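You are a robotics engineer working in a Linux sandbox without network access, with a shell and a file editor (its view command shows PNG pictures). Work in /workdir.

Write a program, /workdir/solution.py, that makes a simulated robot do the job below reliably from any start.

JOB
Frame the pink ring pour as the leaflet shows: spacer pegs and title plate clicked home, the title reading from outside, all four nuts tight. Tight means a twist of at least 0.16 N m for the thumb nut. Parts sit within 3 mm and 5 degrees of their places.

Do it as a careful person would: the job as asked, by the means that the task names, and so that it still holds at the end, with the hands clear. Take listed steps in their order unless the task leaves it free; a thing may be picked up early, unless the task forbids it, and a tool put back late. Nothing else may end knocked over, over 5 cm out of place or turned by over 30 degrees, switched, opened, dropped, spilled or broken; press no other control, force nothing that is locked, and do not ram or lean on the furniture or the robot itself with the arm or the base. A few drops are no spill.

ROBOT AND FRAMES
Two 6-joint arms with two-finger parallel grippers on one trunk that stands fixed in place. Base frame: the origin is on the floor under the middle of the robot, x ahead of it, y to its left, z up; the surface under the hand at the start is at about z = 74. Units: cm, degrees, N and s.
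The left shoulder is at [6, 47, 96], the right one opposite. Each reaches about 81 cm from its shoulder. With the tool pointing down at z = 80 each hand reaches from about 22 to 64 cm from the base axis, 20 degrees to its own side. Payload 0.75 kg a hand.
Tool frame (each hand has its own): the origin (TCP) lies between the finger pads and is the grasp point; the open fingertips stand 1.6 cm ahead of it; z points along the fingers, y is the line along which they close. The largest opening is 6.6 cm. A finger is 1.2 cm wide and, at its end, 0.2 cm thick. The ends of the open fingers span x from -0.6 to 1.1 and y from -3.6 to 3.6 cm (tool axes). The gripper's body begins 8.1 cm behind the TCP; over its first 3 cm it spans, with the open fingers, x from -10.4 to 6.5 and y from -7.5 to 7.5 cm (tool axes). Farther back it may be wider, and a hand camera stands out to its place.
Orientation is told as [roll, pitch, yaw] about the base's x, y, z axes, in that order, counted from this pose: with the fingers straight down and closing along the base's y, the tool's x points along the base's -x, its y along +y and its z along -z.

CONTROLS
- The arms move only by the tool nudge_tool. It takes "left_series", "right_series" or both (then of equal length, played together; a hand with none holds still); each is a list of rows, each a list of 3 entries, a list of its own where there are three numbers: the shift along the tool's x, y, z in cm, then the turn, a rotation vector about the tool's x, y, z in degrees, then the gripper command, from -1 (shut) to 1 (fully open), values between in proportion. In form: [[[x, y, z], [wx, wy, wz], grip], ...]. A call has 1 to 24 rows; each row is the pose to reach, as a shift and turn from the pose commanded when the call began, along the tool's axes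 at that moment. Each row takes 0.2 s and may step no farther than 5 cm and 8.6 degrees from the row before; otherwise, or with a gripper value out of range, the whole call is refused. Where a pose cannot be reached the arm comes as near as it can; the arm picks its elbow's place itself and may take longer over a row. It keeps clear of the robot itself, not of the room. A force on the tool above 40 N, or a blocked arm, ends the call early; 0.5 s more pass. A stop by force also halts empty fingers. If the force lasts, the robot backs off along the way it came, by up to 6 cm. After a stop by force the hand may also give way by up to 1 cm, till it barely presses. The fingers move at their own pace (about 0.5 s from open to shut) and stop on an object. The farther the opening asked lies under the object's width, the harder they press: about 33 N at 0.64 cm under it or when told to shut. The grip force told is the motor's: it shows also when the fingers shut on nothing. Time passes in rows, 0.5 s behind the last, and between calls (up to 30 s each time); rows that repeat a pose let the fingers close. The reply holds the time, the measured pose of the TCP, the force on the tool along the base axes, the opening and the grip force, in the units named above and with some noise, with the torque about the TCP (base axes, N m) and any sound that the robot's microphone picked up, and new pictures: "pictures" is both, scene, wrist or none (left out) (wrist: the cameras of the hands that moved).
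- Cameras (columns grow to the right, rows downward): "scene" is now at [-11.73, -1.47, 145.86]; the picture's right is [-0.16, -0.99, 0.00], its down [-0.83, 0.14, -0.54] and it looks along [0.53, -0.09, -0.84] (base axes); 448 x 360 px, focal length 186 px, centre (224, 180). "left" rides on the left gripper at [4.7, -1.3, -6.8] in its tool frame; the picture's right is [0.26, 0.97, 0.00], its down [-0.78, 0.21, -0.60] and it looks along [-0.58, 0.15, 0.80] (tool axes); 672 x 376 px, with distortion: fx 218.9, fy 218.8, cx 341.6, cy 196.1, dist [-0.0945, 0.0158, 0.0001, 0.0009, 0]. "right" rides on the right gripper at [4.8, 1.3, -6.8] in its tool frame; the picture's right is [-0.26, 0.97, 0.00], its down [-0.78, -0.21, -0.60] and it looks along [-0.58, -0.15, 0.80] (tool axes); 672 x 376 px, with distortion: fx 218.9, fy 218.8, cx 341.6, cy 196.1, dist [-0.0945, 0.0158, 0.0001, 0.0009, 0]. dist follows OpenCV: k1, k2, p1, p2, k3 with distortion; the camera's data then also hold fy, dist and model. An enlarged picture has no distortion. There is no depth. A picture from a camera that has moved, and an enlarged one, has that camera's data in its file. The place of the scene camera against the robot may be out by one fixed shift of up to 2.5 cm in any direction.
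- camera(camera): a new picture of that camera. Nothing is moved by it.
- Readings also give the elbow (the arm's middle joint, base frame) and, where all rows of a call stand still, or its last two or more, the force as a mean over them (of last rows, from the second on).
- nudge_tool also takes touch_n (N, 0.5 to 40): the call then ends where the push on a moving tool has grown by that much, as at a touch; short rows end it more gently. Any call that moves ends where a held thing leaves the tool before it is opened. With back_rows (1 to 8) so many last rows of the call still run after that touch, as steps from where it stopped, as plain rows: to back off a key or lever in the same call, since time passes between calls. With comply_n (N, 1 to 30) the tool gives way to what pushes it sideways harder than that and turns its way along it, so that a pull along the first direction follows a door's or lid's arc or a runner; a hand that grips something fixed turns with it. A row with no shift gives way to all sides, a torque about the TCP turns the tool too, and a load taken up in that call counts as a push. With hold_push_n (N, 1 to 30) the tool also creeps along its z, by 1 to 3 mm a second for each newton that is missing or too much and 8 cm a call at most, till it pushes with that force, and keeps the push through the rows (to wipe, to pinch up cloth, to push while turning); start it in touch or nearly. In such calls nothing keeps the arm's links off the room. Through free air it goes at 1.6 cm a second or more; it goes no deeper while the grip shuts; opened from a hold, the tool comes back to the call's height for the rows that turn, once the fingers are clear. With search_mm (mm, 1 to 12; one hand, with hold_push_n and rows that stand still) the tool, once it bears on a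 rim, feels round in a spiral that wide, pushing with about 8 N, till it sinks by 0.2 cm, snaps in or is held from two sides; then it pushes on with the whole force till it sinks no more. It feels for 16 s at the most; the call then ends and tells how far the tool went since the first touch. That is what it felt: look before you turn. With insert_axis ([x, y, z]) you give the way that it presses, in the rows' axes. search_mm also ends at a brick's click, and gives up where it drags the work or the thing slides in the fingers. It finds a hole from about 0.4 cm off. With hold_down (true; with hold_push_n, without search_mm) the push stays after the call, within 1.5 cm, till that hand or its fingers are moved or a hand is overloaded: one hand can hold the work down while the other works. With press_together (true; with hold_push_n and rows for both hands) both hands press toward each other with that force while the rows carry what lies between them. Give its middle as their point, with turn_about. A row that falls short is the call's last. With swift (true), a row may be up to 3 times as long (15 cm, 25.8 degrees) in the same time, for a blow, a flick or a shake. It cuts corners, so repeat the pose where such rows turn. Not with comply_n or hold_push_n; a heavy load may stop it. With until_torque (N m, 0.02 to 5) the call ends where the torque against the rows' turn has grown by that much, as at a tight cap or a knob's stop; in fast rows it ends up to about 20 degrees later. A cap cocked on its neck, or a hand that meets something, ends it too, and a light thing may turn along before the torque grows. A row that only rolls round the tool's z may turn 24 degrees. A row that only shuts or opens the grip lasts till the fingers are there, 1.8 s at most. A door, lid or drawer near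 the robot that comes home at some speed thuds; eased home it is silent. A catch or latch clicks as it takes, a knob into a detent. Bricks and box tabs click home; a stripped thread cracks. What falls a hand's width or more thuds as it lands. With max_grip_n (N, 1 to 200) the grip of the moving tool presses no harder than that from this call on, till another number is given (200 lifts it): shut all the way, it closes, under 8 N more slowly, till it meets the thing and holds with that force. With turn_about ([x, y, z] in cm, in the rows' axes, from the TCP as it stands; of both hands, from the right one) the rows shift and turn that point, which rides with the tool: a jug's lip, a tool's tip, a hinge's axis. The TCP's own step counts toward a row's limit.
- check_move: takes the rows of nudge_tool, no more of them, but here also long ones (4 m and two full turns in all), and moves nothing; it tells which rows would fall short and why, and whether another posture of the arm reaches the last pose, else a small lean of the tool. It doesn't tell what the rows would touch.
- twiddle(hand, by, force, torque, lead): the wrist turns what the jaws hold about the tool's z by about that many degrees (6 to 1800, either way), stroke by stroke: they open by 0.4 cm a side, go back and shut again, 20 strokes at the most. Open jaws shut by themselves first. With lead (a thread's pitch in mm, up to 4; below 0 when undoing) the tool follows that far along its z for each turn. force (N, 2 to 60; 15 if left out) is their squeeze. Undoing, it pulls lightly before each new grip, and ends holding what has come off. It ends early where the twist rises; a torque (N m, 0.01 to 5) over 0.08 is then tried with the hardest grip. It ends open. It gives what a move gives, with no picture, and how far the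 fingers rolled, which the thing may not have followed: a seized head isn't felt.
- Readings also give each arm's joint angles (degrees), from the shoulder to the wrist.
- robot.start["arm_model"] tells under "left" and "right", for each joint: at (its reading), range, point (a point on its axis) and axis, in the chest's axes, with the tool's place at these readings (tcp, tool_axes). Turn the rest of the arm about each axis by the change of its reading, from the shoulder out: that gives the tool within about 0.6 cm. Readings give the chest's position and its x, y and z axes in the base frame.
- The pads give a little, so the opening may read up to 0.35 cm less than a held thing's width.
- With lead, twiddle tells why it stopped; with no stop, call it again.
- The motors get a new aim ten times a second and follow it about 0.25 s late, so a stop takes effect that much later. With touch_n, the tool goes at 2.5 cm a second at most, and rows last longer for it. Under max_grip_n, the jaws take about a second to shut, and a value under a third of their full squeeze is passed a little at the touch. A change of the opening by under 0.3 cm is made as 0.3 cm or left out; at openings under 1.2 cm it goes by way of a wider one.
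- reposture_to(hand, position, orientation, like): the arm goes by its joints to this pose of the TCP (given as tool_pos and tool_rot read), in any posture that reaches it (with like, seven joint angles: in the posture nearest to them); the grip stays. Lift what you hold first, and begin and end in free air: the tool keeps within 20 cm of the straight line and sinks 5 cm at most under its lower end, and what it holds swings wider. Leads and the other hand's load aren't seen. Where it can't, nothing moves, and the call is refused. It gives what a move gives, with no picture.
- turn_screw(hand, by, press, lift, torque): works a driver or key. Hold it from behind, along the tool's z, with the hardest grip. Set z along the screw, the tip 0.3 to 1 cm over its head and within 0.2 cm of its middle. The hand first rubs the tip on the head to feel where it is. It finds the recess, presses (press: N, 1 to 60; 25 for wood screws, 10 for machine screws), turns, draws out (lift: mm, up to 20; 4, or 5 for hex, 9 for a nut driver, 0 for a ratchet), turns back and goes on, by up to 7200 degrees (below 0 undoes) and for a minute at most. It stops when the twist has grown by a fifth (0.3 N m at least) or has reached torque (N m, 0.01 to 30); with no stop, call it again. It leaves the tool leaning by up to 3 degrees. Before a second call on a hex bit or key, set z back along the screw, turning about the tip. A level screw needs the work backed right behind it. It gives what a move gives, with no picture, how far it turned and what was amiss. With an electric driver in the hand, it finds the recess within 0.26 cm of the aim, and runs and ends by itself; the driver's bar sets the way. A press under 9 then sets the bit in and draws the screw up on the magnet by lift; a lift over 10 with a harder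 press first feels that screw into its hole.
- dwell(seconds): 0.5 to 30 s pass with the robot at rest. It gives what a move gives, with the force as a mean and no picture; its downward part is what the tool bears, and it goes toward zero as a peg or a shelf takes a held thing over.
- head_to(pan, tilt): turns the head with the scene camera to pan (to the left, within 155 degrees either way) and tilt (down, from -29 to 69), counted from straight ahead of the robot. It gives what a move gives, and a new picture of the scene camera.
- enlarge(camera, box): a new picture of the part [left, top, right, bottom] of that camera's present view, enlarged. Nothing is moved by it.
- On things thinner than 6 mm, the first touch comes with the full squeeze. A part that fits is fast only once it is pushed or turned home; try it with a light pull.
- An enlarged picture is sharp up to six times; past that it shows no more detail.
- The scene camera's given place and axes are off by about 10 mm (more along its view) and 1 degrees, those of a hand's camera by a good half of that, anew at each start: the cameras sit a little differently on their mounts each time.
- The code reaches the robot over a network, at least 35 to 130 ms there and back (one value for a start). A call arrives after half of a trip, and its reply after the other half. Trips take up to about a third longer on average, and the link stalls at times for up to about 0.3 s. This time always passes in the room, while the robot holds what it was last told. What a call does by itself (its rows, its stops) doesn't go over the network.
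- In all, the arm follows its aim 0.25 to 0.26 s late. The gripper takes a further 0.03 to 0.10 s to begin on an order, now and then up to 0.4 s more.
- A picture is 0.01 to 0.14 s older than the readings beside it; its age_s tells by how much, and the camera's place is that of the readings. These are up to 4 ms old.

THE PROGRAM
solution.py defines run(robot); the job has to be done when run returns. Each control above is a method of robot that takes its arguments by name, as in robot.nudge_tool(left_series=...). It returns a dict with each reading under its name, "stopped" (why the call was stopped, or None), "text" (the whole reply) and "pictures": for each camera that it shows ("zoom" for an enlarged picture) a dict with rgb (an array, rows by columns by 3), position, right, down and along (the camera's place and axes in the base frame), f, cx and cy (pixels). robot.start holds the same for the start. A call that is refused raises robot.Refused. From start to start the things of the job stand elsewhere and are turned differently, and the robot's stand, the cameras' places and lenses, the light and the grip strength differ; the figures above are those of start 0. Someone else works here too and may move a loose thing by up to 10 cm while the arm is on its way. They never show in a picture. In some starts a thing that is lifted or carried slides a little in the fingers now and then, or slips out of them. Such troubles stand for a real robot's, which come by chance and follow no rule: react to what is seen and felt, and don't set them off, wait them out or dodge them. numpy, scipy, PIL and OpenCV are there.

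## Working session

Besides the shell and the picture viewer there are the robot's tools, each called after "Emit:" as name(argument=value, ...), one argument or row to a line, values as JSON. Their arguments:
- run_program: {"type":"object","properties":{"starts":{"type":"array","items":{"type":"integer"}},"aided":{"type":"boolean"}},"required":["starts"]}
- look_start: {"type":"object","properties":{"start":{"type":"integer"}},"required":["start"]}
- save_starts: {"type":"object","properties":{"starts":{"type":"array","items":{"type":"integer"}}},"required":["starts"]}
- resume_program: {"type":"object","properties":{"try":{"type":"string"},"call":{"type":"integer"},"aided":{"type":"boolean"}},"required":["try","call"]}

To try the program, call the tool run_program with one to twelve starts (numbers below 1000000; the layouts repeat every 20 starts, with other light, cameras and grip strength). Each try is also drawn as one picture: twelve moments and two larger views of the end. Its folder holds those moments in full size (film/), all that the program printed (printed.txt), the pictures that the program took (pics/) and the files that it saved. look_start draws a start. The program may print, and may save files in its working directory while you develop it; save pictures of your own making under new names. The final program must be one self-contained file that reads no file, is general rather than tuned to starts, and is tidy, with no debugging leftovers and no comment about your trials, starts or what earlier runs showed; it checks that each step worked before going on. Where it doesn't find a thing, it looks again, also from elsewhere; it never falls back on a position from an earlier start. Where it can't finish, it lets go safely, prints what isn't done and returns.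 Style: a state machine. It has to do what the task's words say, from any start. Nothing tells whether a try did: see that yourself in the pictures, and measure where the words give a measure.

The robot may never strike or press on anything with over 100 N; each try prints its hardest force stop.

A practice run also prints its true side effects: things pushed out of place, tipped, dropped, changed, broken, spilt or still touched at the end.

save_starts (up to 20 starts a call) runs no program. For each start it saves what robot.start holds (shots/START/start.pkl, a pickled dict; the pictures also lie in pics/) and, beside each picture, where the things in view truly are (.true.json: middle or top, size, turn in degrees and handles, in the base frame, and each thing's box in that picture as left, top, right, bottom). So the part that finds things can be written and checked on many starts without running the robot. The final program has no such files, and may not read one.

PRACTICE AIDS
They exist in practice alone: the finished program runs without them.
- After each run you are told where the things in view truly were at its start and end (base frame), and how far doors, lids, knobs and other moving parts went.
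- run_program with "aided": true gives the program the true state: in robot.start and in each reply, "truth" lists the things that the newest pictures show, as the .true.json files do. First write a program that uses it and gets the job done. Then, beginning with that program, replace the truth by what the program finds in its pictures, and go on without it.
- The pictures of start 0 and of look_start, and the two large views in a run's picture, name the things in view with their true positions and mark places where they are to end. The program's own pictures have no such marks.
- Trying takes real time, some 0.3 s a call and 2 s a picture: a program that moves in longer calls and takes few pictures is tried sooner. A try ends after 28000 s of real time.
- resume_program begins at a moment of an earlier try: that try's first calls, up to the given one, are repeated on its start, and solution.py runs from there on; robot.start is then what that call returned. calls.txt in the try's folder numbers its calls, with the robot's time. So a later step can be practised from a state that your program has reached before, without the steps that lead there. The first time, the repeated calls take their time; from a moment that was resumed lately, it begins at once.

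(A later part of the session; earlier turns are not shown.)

```bash
cd /workdir; ls; wc -l src/*.py; cat mk.sh; cat src/a_geometry.py src/c_arm.py
```

```text
__pycache__
an1.py
an2.py
an3.py
an4.py
an5.py
an6.py
an7.py
an8.py
base0.py
cal.pkl
kin0.py
lib.py
lib0.py
mk.sh
mont.py
pics
runs
sh.py
shots
solution.py
src
start0
sysid.pkl
t1.py
t10.py
t11.py
t2.py
t3.py
t4.py
t5.py
t6.py
t7.py
t8.py
t9.py
tab.py
tab2.py
v
vis0.py
x1.py
  116 src/a_geometry.py
  295 src/b_vision.py
  291 src/c_arm.py
  106 src/d_shapes.py
  117 src/dev.py
  106 src/e_survey.py
  126 src/f_finding.py
  125 src/g_bench.py
  185 src/h_hands.py
   97 src/i_turning.py
   20 src/j_job.py
 1584 total
#!/bin/bash
# mk.sh [experiment.py] : build solution.py (dev) and lib.py
cd /workdir
cat src/[a-z]_*.py src/dev.py > lib.py
if [ -n "$1" ]; then (echo "import sys; sys.path.insert(0,'/workdir')"; echo "from lib import *"; cat $1; echo "def run(robot): harness(robot, main)") > solution.py; fi
python3 -c "import lib"
"""Frame the pink ring pour as the leaflet shows.

Lengths are in cm and angles in degrees. Poses are 4 x 4 matrices in the base frame.
"""
import re

import cv2
import numpy as np
from scipy.optimize import least_squares
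from scipy.spatial import ConvexHull
from scipy.spatial.transform import Rotation


class Setback(Exception):
    """A step did not work out. The state machine lets go, looks again and retries."""


# ---------------------------------------------------------------------------- geometry

UP = np.array([0.0, 0.0, 1.0])
TOOL_DOWN = np.diag([-1.0, 1.0, -1.0])


def pose(R=None, p=(0, 0, 0)):
    T = np.eye(4)
    T[:3, 3] = p
    if R is not None:
        T[:3, :3] = R
    return T


def shift(x=0.0, y=0.0, z=0.0):
    return pose(None, (x, y, z))


def inverse(T):
    return pose(T[:3, :3].T, -T[:3, :3].T @ T[:3, 3])


def apply(T, points):
    return np.asarray(points, float) @ T[:3, :3].T + T[:3, 3]


def unit(v):
    return v / np.maximum(np.linalg.norm(v, axis=-1, keepdims=True), 1e-9)


def turn(vector):
    return Rotation.from_rotvec(np.array(vector, float), degrees=True).as_matrix()


def turn_of(T):
    return Rotation.from_matrix(T[:3, :3]).as_rotvec(degrees=True)


def twist(x):
    """The pose made of a shift x[:3] and a rotation vector x[3:]."""
    return pose(turn(x[3:]), x[:3])


def twist_of(T):
    return np.r_[T[:3, 3], turn_of(T)]


def rot_y(angle):
    c, s = np.cos(np.radians(angle)), np.sin(np.radians(angle))
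    return np.array([[c, 0, s], [0, 1, 0], [-s, 0, c]])


def rot_z(angle):
    c, s = np.cos(np.radians(angle)), np.sin(np.radians(angle))
    return np.array([[c, -s, 0], [s, c, 0], [0, 0, 1]])


def heading(v):
    return np.degrees(np.arctan2(v[1], v[0]))


def yaw_of(T):
    return heading(T[:3, 0])


def tilt_of(T):
    return np.degrees(np.arccos(np.clip(T[2, 2], -1, 1)))


def wrap(angle, period=360):
    return (angle + period / 2) % period - period / 2


def flat(x, y, z, yaw=0.0):
    return pose(rot_z(yaw), (x, y, z))


def lean(azimuth, angle):
    """The rotation that swings a downward direction by `angle` toward `azimuth`."""
    return turn(rot_z(azimuth) @ [0, -angle, 0])


def distance(A, B):
    """How far apart two poses are, seen from above."""
    return float(np.hypot(*(A[:2, 3] - B[:2, 3])))


def angle_between(A, B):
    return np.degrees(np.arccos(np.clip(((A[:3, :3] * B[:3, :3]).sum() - 1) / 2, -1, 1)))


def near(A, B, length, angle):
    return distance(A, B) < length and angle_between(A, B) < angle


def between(A, B, share):
    return pose(A[:3, :3] @ turn(share * turn_of(inverse(A) @ B)), A[:3, 3] + share * (B[:3, 3] - A[:3, 3]))


# ---------------------------------------------------------------------------- arms

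LIMITS = np.array([[-170, 170], [-100, 67], [21, 174], [-170, 170], [-100, 122], [-170, 170]])
FRICTION = np.array([0.21, 0.72, 0.33, 0.08, 0.08, 0.18])
STIFFNESS = np.array([350.0, 370, 350, 90, 100, 90])  # N cm for each degree
UPPER_ARM, FOREARM, HAND = np.array([6.0, 0, 30]), 30.0, 20.0
MOUNTS = {"left": twist([4.755, -1.262, -6.769, -31.163, -23.97, 72.403]),
          "right": twist([4.755, 1.244, -6.756, -25.679, -33.346, 100.768])}
WIDEST = 6.6
TIP = np.array([0.25, 0.0, 1.6])
FINGER = np.array([(x, y, z) for z, xs, ys in ((1.65, (-0.3, 0.85), (0, 0.2)), (-4.0, (-2.5, 2.5), (0.5, 2.5)),
                                                (-5.5, (-2.9, 2.9), (0.65, 2.8)), (-7.3, (-2.1, 2.1), (0.7, 2.8)))
                   for x in xs for y in ys])
SLIDE = Box((-2.1, -7.6, -10.2), (2.1, 7.6, -7.3))


def hand_solids(width):
    return [Hull((FINGER + [0, width / 2, 0]) * [1, side, 1]) for side in (-1, 1)] + [SLIDE]


def hand_points(width):
    """Points on the hand's surface: its fingers, their slide, the camera and the motor."""
    points = []
    for z in (1.6, 1.1, 0.5, -0.2, -1, -1.8, -2.6, -3.3, -4):
        share = (1.65 - z) / 5.65
        for x in np.linspace(-0.3 - 2.2 * share, 0.85 + 1.65 * share, 3 + int(4 * share)):
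            points += [(x, side * (width / 2 + y), z) for side in (-1, 1) for y in (0.5 * share, 0.2 + 2.3 * share)]
    for xs, ys, z in (((-2.1, 0, 2.1), np.linspace(-7.6, 7.6, 13), -7.3), ((4, 5.2, 6.5), np.linspace(-3, 3, 6), -6.5),
                      ((-10.4, -8, -6), (-2, 0, 2), -10.3)):
        points += [(x, y, z) for x in xs for y in ys]
    return np.array(points)


def holding(point, spin=0.0, tilt=0.0):
    """The tool pose that has its fingertips round a point, leaning about the line along which they close."""
    R = rot_z(spin) @ rot_y(-tilt) @ TOOL_DOWN
    return pose(R, point - R @ TIP)


class Arm:
    """One arm, moved in true poses: its joints' zero errors, sag and friction are made up for."""

    def __init__(self, robot, name):
        self.robot, self.name, self.side = robot, name, 1 if name == "right" else -1
        self.shoulder = np.array([6.0, -47.0 * self.side, 96.0])
        self.offsets, self.mount = np.zeros(6), MOUNTS[name]
        self.play, self.trim, self.brace = np.zeros((3, 6))
        self.grip, self.aim, self.synced, self.heard = 1.0, None, False, []
        self._read(robot.start)
        self.goal = self.tool()

    # kinematics

    def _chain(self, q):
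        swing = rot_z(self.side * q[0])
        elbow = self.shoulder + swing @ rot_y(q[1]) @ UPPER_ARM
        forearm = swing @ rot_y(q[1] + q[2])
        roll = forearm @ rot_z(self.side * q[3])
        return elbow, elbow + FOREARM * forearm[:, 2], forearm, roll, roll @ rot_y(q[4]) @ rot_z(self.side * q[5])

    def forward(self, q):
        _, wrist, _, _, R = self._chain(q)
        return pose(R, wrist + HAND * R[:, 2])

    def backward(self, T, flipped=False):
        """The joints for a tool pose. Beyond its reach the arm points at the pose, stretched out."""
        wrist = T[:3, 3] - HAND * T[:3, 2] - self.shoulder
        upper, crook = np.linalg.norm(UPPER_ARM), np.arctan2(UPPER_ARM[0], UPPER_ARM[2])
        bend = np.arccos(np.clip((wrist @ wrist - upper ** 2 - FOREARM ** 2) / (2 * upper * FOREARM), -1, 1))
        lift = (np.arctan2(np.hypot(wrist[0], wrist[1]), wrist[2]) - crook
                - np.arctan2(FOREARM * np.sin(bend), upper + FOREARM * np.cos(bend)))
        lift, elbow = np.degrees([lift, bend + crook])
        M, f = (rot_z(heading(wrist)) @ rot_y(lift + elbow)).T @ T[:3, :3], -1 if flipped else 1
        return np.array([self.side * heading(wrist), lift, elbow, self.side * heading(f * M[:2, 2]),
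                         f * tilt_of(M), self.side * heading([-f * M[2, 0], f * M[2, 1]])])

    def joints_for(self, T):
        return self.backward(T) - self.offsets

    def slack(self, T):
        """How many degrees the joint nearest its limit has left at a true pose; below 0 it is out of reach."""
        true = self.backward(T)
        q = true - self.offsets
        off_body = 8 * (T[0, 3] - 10 * T[0, 2] - 24)
        return min((q - LIMITS[:, 0]).min(), (LIMITS[:, 1] - q).min(), true[2] - LIMITS[2, 0], q[4] - 12, off_body)

    def strain(self, T):
        """How awkward a pose is for this arm."""
        slack = self.slack(T)
        return np.inf if slack < 4 else max(25 - slack, 0) / 10 + (self.backward(T)[5] / 120) ** 2

    def stretch(self, T):
        """A cost for working far from the shoulder."""
        return max(np.hypot(*(T[:3, 3] - HAND * T[:3, 2] - self.shoulder)[:2]) - 52, 0) / 4

    def _sag(self, q):
        elbow, wrist, forearm, roll, R = self._chain(q)

        def load(arm, axis):
            return np.cross(arm, -UP) @ axis / 30

        pitch, hand, camera = forearm[:, 1], 10 * R[:, 2], 5 * R[:, 0]
        return np.array([0, 0.54 + load(0.9 * (elbow - self.shoulder), pitch),
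                         0.2 + load(0.45 * (wrist - elbow) + 0.5 * hand, pitch),
                         load(1.4 * hand - 0.3 * camera, self.side * forearm[:, 2]),
                         load(0.4 * hand - 0.5 * camera, roll[:, 1]) - 0.06, load(0.5 * camera, self.side * R[:, 2])])

    # readings

    def _read(self, reply):
        name = self.name
        R = Rotation.from_euler("xyz", reply[name + "_tool_rot"], degrees=True).as_matrix() @ TOOL_DOWN
        self.joints = self.backward(pose(R, reply[name + "_tool_pos"]))
        self.width, self.force = reply[name + "_width"], np.array(reply[name + "_contact_force"])
        self.stopped, self.text = reply.get("stopped"), reply.get("text", "")
        self.heard += re.findall(r"heard: (.*)", self.text)

    def call(self, control, **arguments):
        reply = getattr(self.robot, control)(**arguments)
        self._read(reply)
        return reply

    def tool(self):
        return self.forward(self.joints + self.offsets)

    def place_camera(self, picture):
        """Give a picture of this hand its true camera pose, and the fingers that stand in its view."""
        picture.joints = self.backward(picture.told @ inverse(MOUNTS[self.name]))
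        picture.tool = self.forward(picture.joints + self.offsets)
        picture.camera = picture.tool @ self.mount
        picture.blockers = [(hand_solids(picture.width), picture.tool)]
        return picture

    def _picture(self, data):
        picture = Picture(data)
        picture.width = self.width
        return self.place_camera(picture)

    def look(self):
        return self._picture(self.robot.camera(camera=self.name)["pictures"][self.name])

    def look_closer(self, wide, point, size):
        """An enlarged picture that shows about `size` cm around a point of the present view `wide`."""
        rows, columns = wide.rgb.shape[:2]
        half = np.clip(size / 2 * wide.focal[0] / np.linalg.norm(point - wide.camera[:3, 3]), 32, rows / 2)
        half = np.array([half * 1.3, half])
        centre = np.clip(wide.pixels(point), half, [columns, rows] - half)
        box = [int(v) for v in np.r_[centre - half, centre + half]]
        return self._picture(self.robot.enlarge(camera=self.name, box=box)["pictures"]["zoom"])

    # motion

    def _command(self, q):
        return self.forward(q - self._sag(q) + FRICTION * self.play + self.trim + self.brace)

    def resync(self):
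        """In free air: give the motors an aim whose value is known, at the place where the arm is."""
        self.trim[:], self.brace[:], self.goal = 0, 0, self.tool()
        self.aim = self._command(self.joints)
        angles = Rotation.from_matrix(self.aim[:3, :3] @ TOOL_DOWN).as_euler("xyz", degrees=True)
        self.call("reposture_to", hand=self.name, position=self.aim[:3, 3].tolist(), orientation=angles.tolist(),
                  like=np.insert(self.joints, 2, 0).tolist())
        self.synced = True

    def lose_aim(self):
        """After a call that the robot steered or stopped itself, the aim can only be estimated."""
        self.trim[:], self.play[:], self.brace[:] = 0, 0, 0
        self.goal, self.synced = self.tool(), False
        self.aim = self._command(self.joints)

    def send(self, aims, **options):
        """Play a list of commanded poses."""
        steps = []
        for aim in aims:
            last = steps[-1] if steps else self.aim
            change = twist_of(inverse(last) @ aim)
            n = int(max(np.linalg.norm(change[:3]) / 4.8, np.linalg.norm(change[3:]) / 8.3)) + 1
            steps += [between(last, aim, (i + 1) / n) for i in range(n)]
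        for first in range(0, len(steps), 24):
            batch = steps[first:first + 24]
            changes = [twist_of(inverse(self.aim) @ aim) for aim in batch]
            rows = [[change[:3].tolist(), change[3:].tolist(), self.grip] for change in changes]
            self.call("nudge_tool", **{self.name + "_series": rows}, **options)
            self.aim = batch[-1]
            if self.stopped or "out of reach" in self.text:
                self.lose_aim()
                raise Setback(f"the {self.name} arm was stopped: {self.stopped or 'out of reach'}")

    def follow(self, path, rest=0, **options):
        """Go through a list of true poses, one for each row, and stay at the last for `rest` more rows."""
        aims, before = [], self.joints_for(self.goal)
        for T in path:
            q = self.joints_for(T)
            self.play = np.clip(self.play + (q - before) / 0.15, -1, 1)
            aims.append(self._command(q))
            before = q
        self.goal = path[-1]
        self.send(aims + aims[-1:] * rest, **options)

    def line(self, goal, step=2.5, swing=6.0):
        change = twist_of(inverse(self.goal) @ goal)
        n = int(max(np.linalg.norm(change[:3]) / step, np.linalg.norm(change[3:]) / swing)) + 1
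        return [between(self.goal, goal, (i + 1) / n) for i in range(n)]

    def move(self, goal, step=2.5, rest=0):
        """Go straight to a true pose."""
        self.follow(self.line(goal, step), rest)

    def _slopes(self, point):
        """How a point of the tool moves, in cm for each degree of each joint."""
        q = self.joints + self.offsets
        here = apply(self.forward(q), point)
        return np.stack([apply(self.forward(q + 0.1 * axis), point) - here for axis in np.eye(6)], 1) / 0.1

    def _steer(self, point, miss, spin):
        """Trim the aim against a miss of a point of the tool. It uses the wrist, which barely sticks."""
        slopes, change = self._slopes(point), np.zeros(6)
        error = self.joints_for(self.goal)[0] - self.joints[0]
        change[0] = error * (abs(error) > 0.25)
        change[3:5] = np.linalg.lstsq(slopes[:, 3:5], miss - slopes @ change, rcond=0.2)[0]
        spin -= turn_of(self.forward(self.joints + self.offsets + change) @ inverse(self.tool()))[2]
        change[5] = self.side * spin / min(self.goal[2, 2], -0.5)
        self.play = np.where(abs(change) > 0.08, np.sign(change), self.play)
        self.trim = np.clip(self.trim + 0.8 * change, -2.5, 2.5)

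    def line_up(self, goal, point=TIP, axis=UP, tolerance=0.06, spin_tolerance=1.5):
        """Come down an axis to a pose in small steps, steering a point of the tool. Tells how far above it ended.

        The arm never goes back up, so the friction in its big joints keeps its direction.
        """
        lift = (apply(self.goal, point) - apply(goal, point)) @ axis
        for _ in range(10):
            miss = apply(goal, point) - apply(self.tool(), point)
            above, spin = -miss @ axis, turn_of(goal @ inverse(self.tool()))[2]
            miss += above * axis
            on_line = np.linalg.norm(miss) < tolerance and abs(spin) < spin_tolerance
            if (on_line and above < 0.12) or lift < -0.8:
                break
            if above > 0.12:
                lift -= min(above, max(0.3, above / 2))
            if not on_line:
                self._steer(point, miss, spin)
            self.follow([shift(*lift * axis) @ goal], rest=2)
        return (apply(self.tool(), point) - apply(goal, point)) @ axis

    def wiggle(self, radius):
        """Circle the fingertips twice round their goal, by the wrist alone."""
        slopes, q = np.linalg.pinv(self._slopes(TIP)[:2, 3:5], 0.2), self.joints_for(self.goal)
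        offsets = [slopes @ rot_z(45 * k)[:2, 0] * radius * min(k / 6, 1) * (k < 17) for k in range(1, 19)]
        self.send([self._command(q + [0, 0, 0, *offset, 0]) for offset in offsets])

    def push(self, force, point=TIP, rest=2):
        """Wind the joints up so that a point of the tool pushes with a force (base axes) without tilting the hand."""
        before, after = self.brace, np.degrees(self._slopes(point)).T @ force / STIFFNESS
        aims, rows = [], int(abs(after - before).max() / 0.5) + 1
        for share in np.linspace(0, 1, rows + 1)[1:]:
            self.brace = before + share * (after - before)
            aims.append(self._command(self.joints_for(self.goal)))
        self.send(aims + aims[-1:] * rest)

    def travel(self, goal, height, rest=0, step=3.5):
        """Rise to `height`, swing round the shoulder to above the goal, and come down to it."""
        start = self.goal
        top = max(height, min(start[2, 3], goal[2, 3]))
        a, b = (shift(z=max(top - T[2, 3], 0)) @ T for T in (start, goal))
        qa, qb = self.backward(a), self.backward(b)
        n = int(max(np.linalg.norm(a[:3, 3] - b[:3, 3]) / step, abs(qa - qb).max() / (2.1 * step))) + 2
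        path = self.line(a, 0.8 * step)
        for share in np.linspace(0, 1, n + 1)[1:]:
            T = self.forward(qa + share * (qb - qa))
            T[2, 3] = max(T[2, 3], a[2, 3] + share * (b[2, 3] - a[2, 3]))
            path.append(T)
        n = int(np.linalg.norm(b[:3, 3] - goal[:3, 3]) / (0.7 * step)) + 1
        path += [between(b, goal, (i + 1) / n) for i in range(n)]
        self.trim[:] = 0
        self.follow(path, rest)

    def set_opening(self, width):
        """The fingers go to this opening during the next move."""
        self.grip = float(np.clip(2 * width / WIDEST - 1, -1, 1))

    def open_to(self, width, **options):
        self.set_opening(width)
        self.send([self.aim] * 2, **options)

    def park(self):
        goal = pose(rot_z(10 * self.side) @ TOOL_DOWN, self.shoulder + [20, 0, 6])
        if distance(self.goal, goal) > 1:
            self.travel(goal, 96, step=4.5)
```

View /workdir/v/a.png

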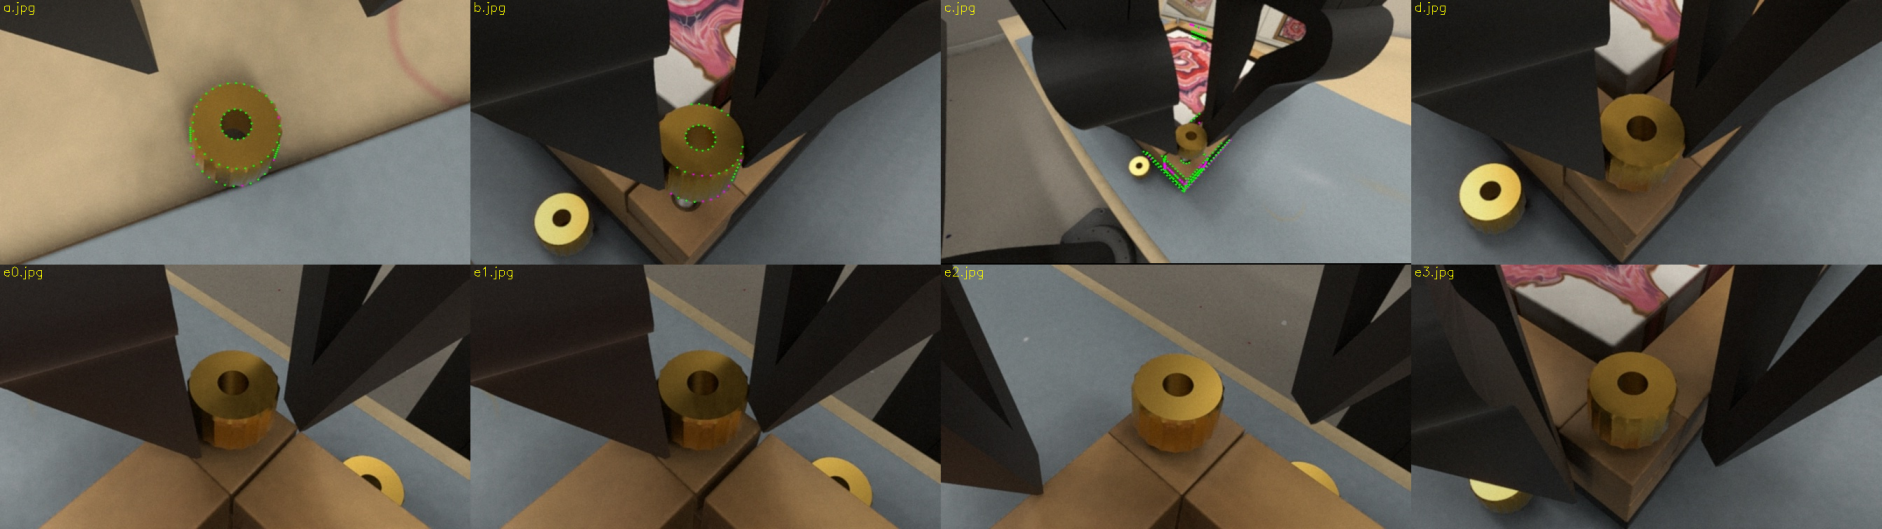

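```bash
cd /workdir; cat src/b_vision.py src/d_shapes.py
```

```text
# ---------------------------------------------------------------------------- pictures and outline fitting

DARK, LIGHT, WARM, BLUISH = (-0.6, -0.6, -0.6), (0.6, 0.6, 0.6), (0.7, 0, -0.7), (0, 0, 1)


class Picture:
    """A picture with its lens model, the camera's pose, and the solids that hide part of the view."""

    def __init__(self, data):
        self.rgb = data["rgb"]
        self.smooth = cv2.GaussianBlur(self.rgb.astype(np.float32), (0, 0), 0.7)
        self.focal = np.array([data["f"], data.get("fy", data["f"])])
        self.centre = np.array([data["cx"], data["cy"]]) - 0.5
        self.lens = data.get("dist", np.zeros(5))
        U, _, V = np.linalg.svd(np.stack([data["right"], data["down"], data["along"]], 1))
        self.told = pose(U @ V, data["position"])
        self.camera = self.told
        self.blockers = []

    def _distort(self, x):
        k1, k2, p1, p2 = self.lens[:4]
        a, b = x[..., :1], x[..., 1:]
        r2 = np.minimum(a * a + b * b, 4.5)
        skew = np.concatenate([2 * p1 * a * b + p2 * (r2 + 2 * a * a), p1 * (r2 + 2 * b * b) + 2 * p2 * a * b], -1)
        return (x * (1 + k1 * r2 + k2 * r2 * r2) + skew) * self.focal + self.centre

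    def pixels(self, points):
        local = apply(inverse(self.camera), points)
        return self._distort(local[..., :2] / np.maximum(local[..., 2:], 0.1))

    def rays(self, pixels):
        pixels = np.asarray(pixels, float)
        x = (pixels - self.centre) / self.focal
        for _ in range(12):
            x = x + (pixels - self._distort(x)) / self.focal
        return unit(np.concatenate([x, np.ones_like(x[..., :1])], -1)) @ self.camera[:3, :3].T

    def on_level(self, pixels, z):
        """Where the rays through these pixels meet the height z."""
        rays, eye = self.rays(pixels), self.camera[:3, 3]
        return eye + rays * (z - eye[2]) / rays[..., 2:]

    def shows(self, points, margin=3):
        local, pixels = apply(inverse(self.camera), points), self.pixels(points)
        ahead = (local[..., 2] > 1) & (np.hypot(local[..., 0], local[..., 1]) < 2.1 * local[..., 2])
        size = np.array(self.rgb.shape[1::-1])
        return ahead & ((pixels > margin) & (pixels < size - 1 - margin)).all(-1)

    def unblocked(self, points, others=(), margin=0.08):
        free = self.shows(points)
        for solids, T in list(self.blockers) + list(others):
            local, eye = apply(inverse(T), points), apply(inverse(T), self.camera[:3, 3])
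            for solid in solids:
                free &= ~solid.hides(local, eye, margin)
        return free

    def sample(self, pixels, image=None):
        grid = pixels.astype(np.float32).reshape(-1, pixels.shape[-2], 2)
        image = self.smooth if image is None else image
        values = cv2.remap(image, grid[..., 0], grid[..., 1], cv2.INTER_LINEAR, borderMode=cv2.BORDER_REPLICATE)
        return values.reshape(*pixels.shape[:-1], -1)

    def colours(self, points):
        return self.sample(self.pixels(points))


def outside(excess):
    """The signed distance to a solid, from how far a point lies beyond each pair of its faces."""
    return np.linalg.norm(np.maximum(excess, 0), axis=-1) + np.minimum(excess.max(-1), 0)


def least_gap(points, solids, limit=3.0):
    """For each set of points (last but one axis), its distance to the nearest of some posed shapes."""
    least = np.full(points.shape[:-2], limit)
    cloud = points.reshape(-1, 3)
    middle = (cloud.min(0) + cloud.max(0)) / 2
    radius = np.linalg.norm(cloud - middle, axis=1).max()
    for shape, T in solids:
        close = [solid for solid in shape if solid.gap(apply(inverse(T), middle)) < radius + limit]
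        local = apply(inverse(T), points) if close else None
        for solid in close:
            least = np.minimum(least, solid.gap(local).min(-1))
    return least


class Box:
    """A block. `edges` gives rows of point, direction and whether the point is on the silhouette."""

    def __init__(self, low, high, tone=None, step=0.5, creases=True):
        self.low, self.high = np.array(low, float), np.array(high, float)
        self.middle, self.tone, self.step, self.creases = (self.low + self.high) / 2, tone, step, creases

    def edges(self, eye):
        rows = [np.zeros((0, 7))]
        faces = [((lo, e < lo), (hi, e > hi)) for lo, hi, e in zip(self.low, self.high, eye)]
        for a in range(3):
            b, c = (a + 1) % 3, (a + 2) % 3
            length = self.high[a] - self.low[a]
            n = max(2, int(length / self.step + 0.3))
            for at_b, seen_b in faces[b]:
                for at_c, seen_c in faces[c]:
                    if seen_b != seen_c or (seen_b and self.creases):
                        row = np.zeros((n, 7))
                        row[:, a] = self.low[a] + (np.arange(n) + 0.5) / n * length
                        row[:, [b, c, 3 + a, 6]] = at_b, at_c, 1, seen_b != seen_c
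                        rows.append(row)
        return np.concatenate(rows)

    def hides(self, points, eye, margin=-0.02):
        way = eye - points
        way = np.where(abs(way) < 1e-9, 1e-9, way)
        a, b = (self.low - margin - points) / way, (self.high + margin - points) / way
        return np.maximum(np.minimum(a, b).max(1), 0) < np.minimum(np.maximum(a, b).min(1), 1)

    def gap(self, points):
        return outside(abs(points - self.middle) - (self.high - self.low) / 2)

    def placed(self, T):
        """This block, shifted and turned by quarter turns."""
        corners = apply(T, [self.low, self.high])
        return Box(corners.min(0), corners.max(0), self.tone, self.step, self.creases)


class Cone:
    """An upright cylinder or blunt cone; with equal heights, a circle drawn on a face."""

    def __init__(self, xy, heights, radii, tone=None, count=24, rims=(True, True), step=0.25):
        self.foot = np.array([*xy, 0.0])
        self.heights, self.radii = np.broadcast_to(heights, 2), np.broadcast_to(radii, 2)
        self.middle, self.tone, self.rims, self.step = self.foot + UP * self.heights.mean(), tone, rims, step
        self.length = self.heights[1] - self.heights[0]
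        self.slope = (self.radii[1] - self.radii[0]) / self.length if self.length else 0.0
        angles = (np.arange(count) + 0.5) * 2 * np.pi / count
        self.spokes = np.stack([np.cos(angles), np.sin(angles), 0 * angles], 1)

    def edges(self, eye):
        eye, solid = eye - self.foot, self.length > 0
        radius_at_eye = self.radii[0] + self.slope * (eye[2] - self.heights[0])
        front = (self.spokes @ eye > radius_at_eye) & solid
        caps = (eye[2] < self.heights[0], eye[2] > self.heights[1])
        rows = [np.zeros((0, 7))]
        for end in (0, 1)[0 if solid else 1:]:
            if self.rims[end]:
                rim = self.foot + self.spokes * self.radii[end] + UP * self.heights[end]
                rows.append(np.column_stack([rim, np.cross(UP, self.spokes), front != caps[end]])[front | caps[end]])
        away = np.hypot(eye[0], eye[1])
        if solid and self.step and away > abs(radius_at_eye):
            n = max(2, int(self.length / self.step + 0.3))
            for sign in (-1, 1):
                angle = np.arctan2(eye[1], eye[0]) + sign * np.arccos(radius_at_eye / away)
                a, b = self.foot + np.outer(self.radii, [np.cos(angle), np.sin(angle), 0]) + np.outer(self.heights, UP)
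                line = a + (np.arange(n)[:, None] + 0.5) / n * (b - a)
                rows.append(np.column_stack([line, np.tile(unit(b - a), (n, 1)), np.ones(n)]))
        return np.concatenate(rows)

    def hides(self, points, eye, margin=-0.025):
        hit = np.zeros(len(points), bool)
        if self.length <= 0:
            return hit
        way, points = eye - points, points - self.foot
        rise = np.where(abs(way[:, 2]) < 1e-9, 1e-9, way[:, 2])
        a, b = (self.heights[0] - margin - points[:, 2]) / rise, (self.heights[1] + margin - points[:, 2]) / rise
        first, last = np.maximum(np.minimum(a, b), 0), np.minimum(np.maximum(a, b), 1)
        radius, growth = self.radii[0] + margin + self.slope * (points[:, 2] - self.heights[0]), self.slope * rise
        square = (way[:, :2] ** 2).sum(1) - growth ** 2
        nearest = (radius * growth - (points[:, :2] * way[:, :2]).sum(1)) / np.where(abs(square) < 1e-9, 1e-9, square)
        for t in (first, last, np.clip(nearest, first, last)):
            hit |= np.linalg.norm(points[:, :2] + t[:, None] * way[:, :2], axis=1) < radius + growth * t
        return hit & (first < last)

    def gap(self, points):
        x, y, z = np.moveaxis(points - self.middle, -1, 0)
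        radius = self.radii.mean() + self.slope * np.clip(z, -self.length / 2, self.length / 2)
        return outside(np.stack([np.hypot(x, y) - radius, abs(z) - self.length / 2], -1))

    def placed(self, T):
        return Cone(apply(T, self.foot)[:2], self.heights + T[2, 3], self.radii, self.tone, len(self.spokes),
                    self.rims, self.step)


class Hull:
    """A convex solid that only hides other things."""

    def __init__(self, corners):
        self.planes = np.unique(ConvexHull(corners).equations.round(6), axis=0)

    def hides(self, points, eye, margin=0.0):
        outside = points @ self.planes[:, :3].T + self.planes[:, 3] - margin
        rate = (eye - points) @ self.planes[:, :3].T
        rate = np.where(abs(rate) < 1e-9, 1e-9, rate)
        t = -outside / rate
        return np.maximum(np.where(rate < 0, t, -9).max(1), 0) < np.minimum(np.where(rate > 0, t, 9).min(1), 1)


class Outline:
    """The visible edge points of a shape in one picture, with their inward normals in pixels."""

    def __init__(self, picture, shape, T, others=()):
        eye = apply(inverse(T), picture.camera[:3, 3])
        rows = [solid.edges(eye) for solid in shape]
        owner = np.concatenate([np.full(len(r), i) for i, r in enumerate(rows)])
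        rows = np.concatenate(rows)
        self.kept = picture.unblocked(apply(T, rows[:, :3]), others)
        for i, solid in enumerate(shape):
            self.kept &= ~solid.hides(rows[:, :3], eye) | (owner == i)
        rows, self.owner = rows[self.kept], owner[self.kept]
        self.picture, self.points = picture, rows[:, :3]
        self.pixels = picture.pixels(apply(T, self.points))
        self.along = unit(picture.pixels(apply(T, self.points + 0.01 * rows[:, 3:6])) - self.pixels)
        normals = self.along[:, ::-1] * [-1, 1]
        middles = np.array([solid.middle for solid in shape])[self.owner]
        inward = picture.pixels(apply(T, self.points + 0.01 * unit(middles - self.points))) - self.pixels
        self.normals = normals * np.where((normals * inward).sum(1) < 0, -1, 1)[:, None]
        self.tones = np.array([solid.tone or (0, 0, 0) for solid in shape])[self.owner] * rows[:, 6:]

    def strength(self, steps):
        """How strong colour steps are, with little credit for those that go against a solid's tone."""
        return np.linalg.norm(steps, axis=-1) * np.where((steps * self.tones[:, None]).sum(-1) < 0, 0.1, 1)

    def seek(self, reach):
        """Find, within `reach` pixels of each point, the edge that it belongs to."""
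        offsets = np.arange(-reach - 2, reach + 2.1, 0.5)
        line = self.pixels[:, None] + offsets[None, :, None] * self.normals[:, None]
        values = sum(self.picture.sample(line + k * self.along[:, None]) for k in (-0.7, 0, 0.7)) / 3
        offsets, step = offsets[2:-2], self.strength(values[:, 3:-1] - values[:, 1:-3])
        inner = step[:, 1:-1]
        peaks = (inner >= step[:, :-2]) & (inner > step[:, 2:])
        score = peaks * np.sqrt(np.minimum(inner, 30)) * np.exp(-0.5 * (offsets[1:-1] / (0.7 * reach)) ** 2)
        best, each = score.argmax(1) + 1, np.arange(len(score))
        a, b, c = step[each, best - 1], step[each, best], step[each, best + 1]
        found = offsets[best] + np.clip(0.25 * (a - c) / np.minimum(a - 2 * b + c, -1e-6), -0.3, 0.3)
        self.found = self.pixels + found[:, None] * self.normals
        self.weights = np.where(score.max(1) > 0, np.clip((b - 2) / 5, 0, 1), 0)

    def misses(self, T):
        return ((self.picture.pixels(apply(T, self.points)) - self.found) * self.normals).sum(1)


class Fit:
    """The pose of a shape that best matches the edges in some pictures.

    `freedom` tells how far the pose may stray from the guess: three shifts and three turns in its own axes.
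    `quality` is the share of the visible outline that lies on an edge.
    """

    def __init__(self, pictures, shape, guess, freedom, reaches=(8, 5, 3, 2, 2), others=()):
        stiffness, x = np.diag(1 / np.array(freedom, float) ** 2), np.zeros(6)
        self.pose, self.quality, self.count, self.outlines = guess, 0.0, 0, []
        for reach in reaches:
            outlines = [Outline(picture, shape, guess @ twist(x), others) for picture in pictures]
            outlines = [outline for outline in outlines if len(outline.points)]
            if sum(len(outline.points) for outline in outlines) < 8:
                return
            for outline in outlines:
                outline.seek(reach)
            trust = np.concatenate([outline.weights for outline in outlines])

            def misses(change):
                T = guess @ twist(change)
                return np.concatenate([outline.misses(T) for outline in outlines])

            miss = misses(x)
            slopes = np.stack([(misses(x + 1e-3 * axis) - miss) / 1e-3 for axis in np.eye(6)], 1)
            for _ in range(5):
                weights = trust / (1 + (miss / (0.3 * reach)) ** 2) ** 2
                normal = slopes.T @ (slopes * weights[:, None]) + stiffness
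                step = -np.linalg.solve(normal, slopes.T @ (weights * miss) + stiffness @ x)
                x, miss = x + step, miss + slopes @ step
        self.pose, self.outlines, self.spread = guess @ twist(x), outlines, np.linalg.inv(normal)
        self.matched = (abs(miss) < 1.2) & (trust > 0.3)
        self.owner = np.concatenate([outline.owner for outline in outlines])
        self.quality, self.count = self.matched.mean(), len(miss)


def slide_to_edges(picture, shape, guess, reach, others=(), keep_level=True):
    """Shift a guess by up to `reach` pixels to where its outline covers the strongest edges."""
    outline = Outline(picture, shape, guess, others)
    if len(outline.points) < 8:
        return guess
    image = cv2.GaussianBlur(picture.smooth, (0, 0), 1.5)
    steps = np.arange(-reach, reach + 1, 2.0)
    offsets = np.stack(np.meshgrid(steps, steps), -1).reshape(-1, 2)
    places = outline.pixels[:, None] + offsets[None]
    slopes = sum(picture.sample(places, cv2.Sobel(image, -1, 1 - k, k) / 8) * outline.normals[:, None, k:k + 1]
                 for k in (0, 1))
    offset = offsets[np.minimum(outline.strength(slopes), 6).mean(0).argmax()]
    middle = apply(guess, outline.points.mean(0))
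    goal = picture.pixels(middle) + offset
    if keep_level:
        return shift(*(picture.on_level(goal, middle[2]) - middle)) @ guess
    eye = picture.camera[:3, 3]
    swing = turn(np.degrees(np.cross(unit(middle - eye), picture.rays(goal))))
    return pose(swing, eye - swing @ eye) @ guess


# ---------------------------------------------------------------------------- the kit
# Origins: the frame back's top face, a peg's disc top, a nut's top, the plate's face, a rail's and the picture's foot.

BACK_HEIGHT, STUD_TOP, STUD_AT, GROMMET_AT, RAIL_HEIGHT = 1.1, 3.8, 9.8, 4.25, 2.8
CORNERS = np.array([(-1, -1), (-1, 1), (1, 1), (1, -1)])
SLAB = [Box((-11, -11, -0.88), (11, 11, 0), DARK, 0.4)]
STUDS = ([Cone(corner * STUD_AT, (0, 3.5), 0.285, BLUISH, 8, (False, False)) for corner in CORNERS]
         + [Cone(corner * STUD_AT, STUD_TOP, 0.2, None, 8) for corner in CORNERS])
GROMMETS = ([Cone(corner * GROMMET_AT, 0, 0.76, LIGHT, 16) for corner in CORNERS]
            + [Cone(corner * GROMMET_AT, 0, 0.37, DARK, 12) for corner in CORNERS])
BACK = SLAB + STUDS + GROMMETS
PEG = [Cone((0, 0), (-0.8, 0), 1.3, LIGHT, 40), Cone((0, 0), (0, 0.3), 0.7, None, 12, (True, False), 0),
       Cone((0, 0), (0.3, 1.1), (0.7, 0.2), None, 14, (False, True), 0.2)]
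NUT = [Cone((0, 0), (-1.2, -0.1), 0.99, WARM, 32, (True, False), 0.15), Cone((0, 0), 0, 0.935, None, 32),
       Cone((0, 0), 0, 0.333, DARK, 16)]
PLATE = [Box((-0.79, -2.9, -0.49), (0.79, 2.9, 0), WARM, 0.2)]
PAINTING = [Box((-7.6, -7.6, 0), (7.6, 7.6, 1.8), None, 0.4)]


def rail_shape(low, high):
    """A rail whose half laps lie between these heights."""
    return ([Box((-8.56, -1.2, 0), (8.56, 1.2, RAIL_HEIGHT), WARM, 0.4),
             Box((-11, -1.2, low), (-8.56, 1.2, high), WARM, 0.25), Box((8.56, -1.2, low), (11, 1.2, high), WARM, 0.25)]
            + [Cone((end * STUD_AT, 0), high, 0.44, DARK, 12) for end in (-1, 1)])


LOWER_RAIL, UPPER_RAIL = rail_shape(0, 1.37), rail_shape(1.43, RAIL_HEIGHT)
PLATE_HOLES = [Cone((side * 1.8, 0), RAIL_HEIGHT, 0.3, DARK, 12) for side in (-1, 1)]


# The work board, about the middle of the frame's place on it: its top, the racks for the small parts, the bars
# that carry the picture, the table, and the room that the leaflet behind it takes up.
BOARD = [Box((-18.5, -38, -0.6), (15, 38, 0), None, 1.0, False)]
RACKS = [Box((-11.5, 14.3, 0), (-8.9, 32.7, 0.9), WARM), Box((-16.2, -2.6, 0), (-14.8, 2.6, 0.7), WARM)]
BARS = [Box((-4.2, y - 0.6, 0), (10, y + 0.6, 2.4), WARM) for y in (20.5, 26.5)]
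TABLE = [Box((-20, -90, -5), (60, 90, -0.6))]
LEAFLET = [Box((17 + 0.7 * z, -45, z), (60, 45, z + 3)) for z in range(0, 24, 3)]


class Kind:
    """A sort of part: its looks, how it may lie, and how the fingers may hold it.

    `half` is half its length and width, `rest` the height of its origin when it stands on level ground, `turns`
    are the turns that leave it unchanged, and `tilts` the ways it may lean. Each hold is a cost, the width between
    the fingers and a tool pose in the part's axes; the fingers open `spare` wider than that.
    """

    def __init__(self, name, shape, half, rest, turns, tilts, holds, spare=1.1):
        self.name, self.shape, self.rest, self.holds, self.spare = name, shape, rest, holds, spare
        self.size = 2 * max(half) + 2.2
        xs, ys = (np.linspace(-h, h, 3 + int(h)) for h in half)
        self.footprint = np.array([(x, y, 0.3 - rest) for x in xs for y in ys])
        self.freedom = (1, 1, 1, 15, 15, 0.1 if len(turns) > 2 else 10)
        self.turns = [flat(0, 0, 0, angle) for angle in turns]
        self.tilts = [np.eye(4)] + [twist([0, 0, 0, *tilt]) for tilt in tilts]


def all_round(angle):
    return [rot_z(azimuth) @ [angle, 0, 0] for azimuth in range(0, 360, 60)]


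def rail_kind(name, shape):
    holds = [(abs(tilt) / 10 + (abs(x) / 4.5) ** 2, 2.4, holding((x, 0, 1.85), 0, tilt))
             for x in (-6, -4.5, -2.5, 0, 2.5, 4.5, 6) for tilt in (-25, -12, 0, 12, 25)]
    return Kind(name, shape, (11, 1.2), 0, (0, 180), [], holds, 0.8)


ANY_TURN = range(0, 360, 15)
PEGS = Kind("spacer peg", PEG, (1.3, 1.3), 1.5, ANY_TURN, all_round(33),
            [((tilt / 16) ** 2, 2.6, holding((0, 0, abs(tilt) / 200 - 0.62), 0, tilt)) for tilt in range(-32, 33, 8)])
NUTS = Kind("thumb nut", NUT, (1, 1), 1.2, ANY_TURN, all_round(25),
            [((tilt / 16) ** 2, 2.0, holding((0, 0, abs(tilt) / 200 - 0.85), 0, tilt)) for tilt in range(-32, 33, 8)])
PLATES = Kind("title plate", PLATE, (0.8, 2.9), 1.1, (0,), [(0, roll, 0) for roll in (-55, -30, 30, 55)],
              [((tilt / 16) ** 2, 1.58, holding((0, 0, abs(tilt) / 200 - 0.62), spin, tilt))
               for spin in (-90, 90) for tilt in range(-32, 33, 8)]
              + [(1.5 + (tilt / 20) ** 2, 5.8, holding((0, 0, -0.55), spin, tilt))
                 for spin in (0, 180) for tilt in range(-48, 49, 8)], 0.8)
DRILLED_RAILS, LOWER_RAILS = rail_kind("drilled rail", LOWER_RAIL), rail_kind("lower rail", LOWER_RAIL)
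UPPER_RAILS = rail_kind("upper rail", UPPER_RAIL)
PAINTINGS = Kind("picture", PAINTING, (7.6, 7.6), 0, (0,), [], [])


class Thing:
    def __init__(self, kind, T):
        self.kind, self.pose = kind, T

    def solid(self):
        return self.kind.shape, self.pose


class Seat:
    """A place on the frame back for a part of some kind."""

    def __init__(self, kind, x, y, z, yaw=0):
        self.kind, self.pose = kind, flat(x, y, z, yaw)


PEG_SEATS = [Seat(PEGS, *corner * GROMMET_AT, 0.8) for corner in CORNERS[::-1]]
PAINTING_SEAT = Seat(PAINTINGS, 0, 0, 0.8)
LOWER_SEATS = [Seat(DRILLED_RAILS, -STUD_AT, 0, 0, 90), Seat(LOWER_RAILS, STUD_AT, 0, 0, 90)]
UPPER_SEATS = [Seat(UPPER_RAILS, 0, side * STUD_AT, 0) for side in (-1, 1)]
NUT_SEATS = [Seat(NUTS, *corner * STUD_AT, RAIL_HEIGHT + 1.2) for corner in CORNERS]
PLATE_SEAT = Seat(PLATES, -STUD_AT, 0, RAIL_HEIGHT + 0.5)
SEATS = PEG_SEATS + [PAINTING_SEAT] + LOWER_SEATS + UPPER_SEATS + NUT_SEATS + [PLATE_SEAT]
```

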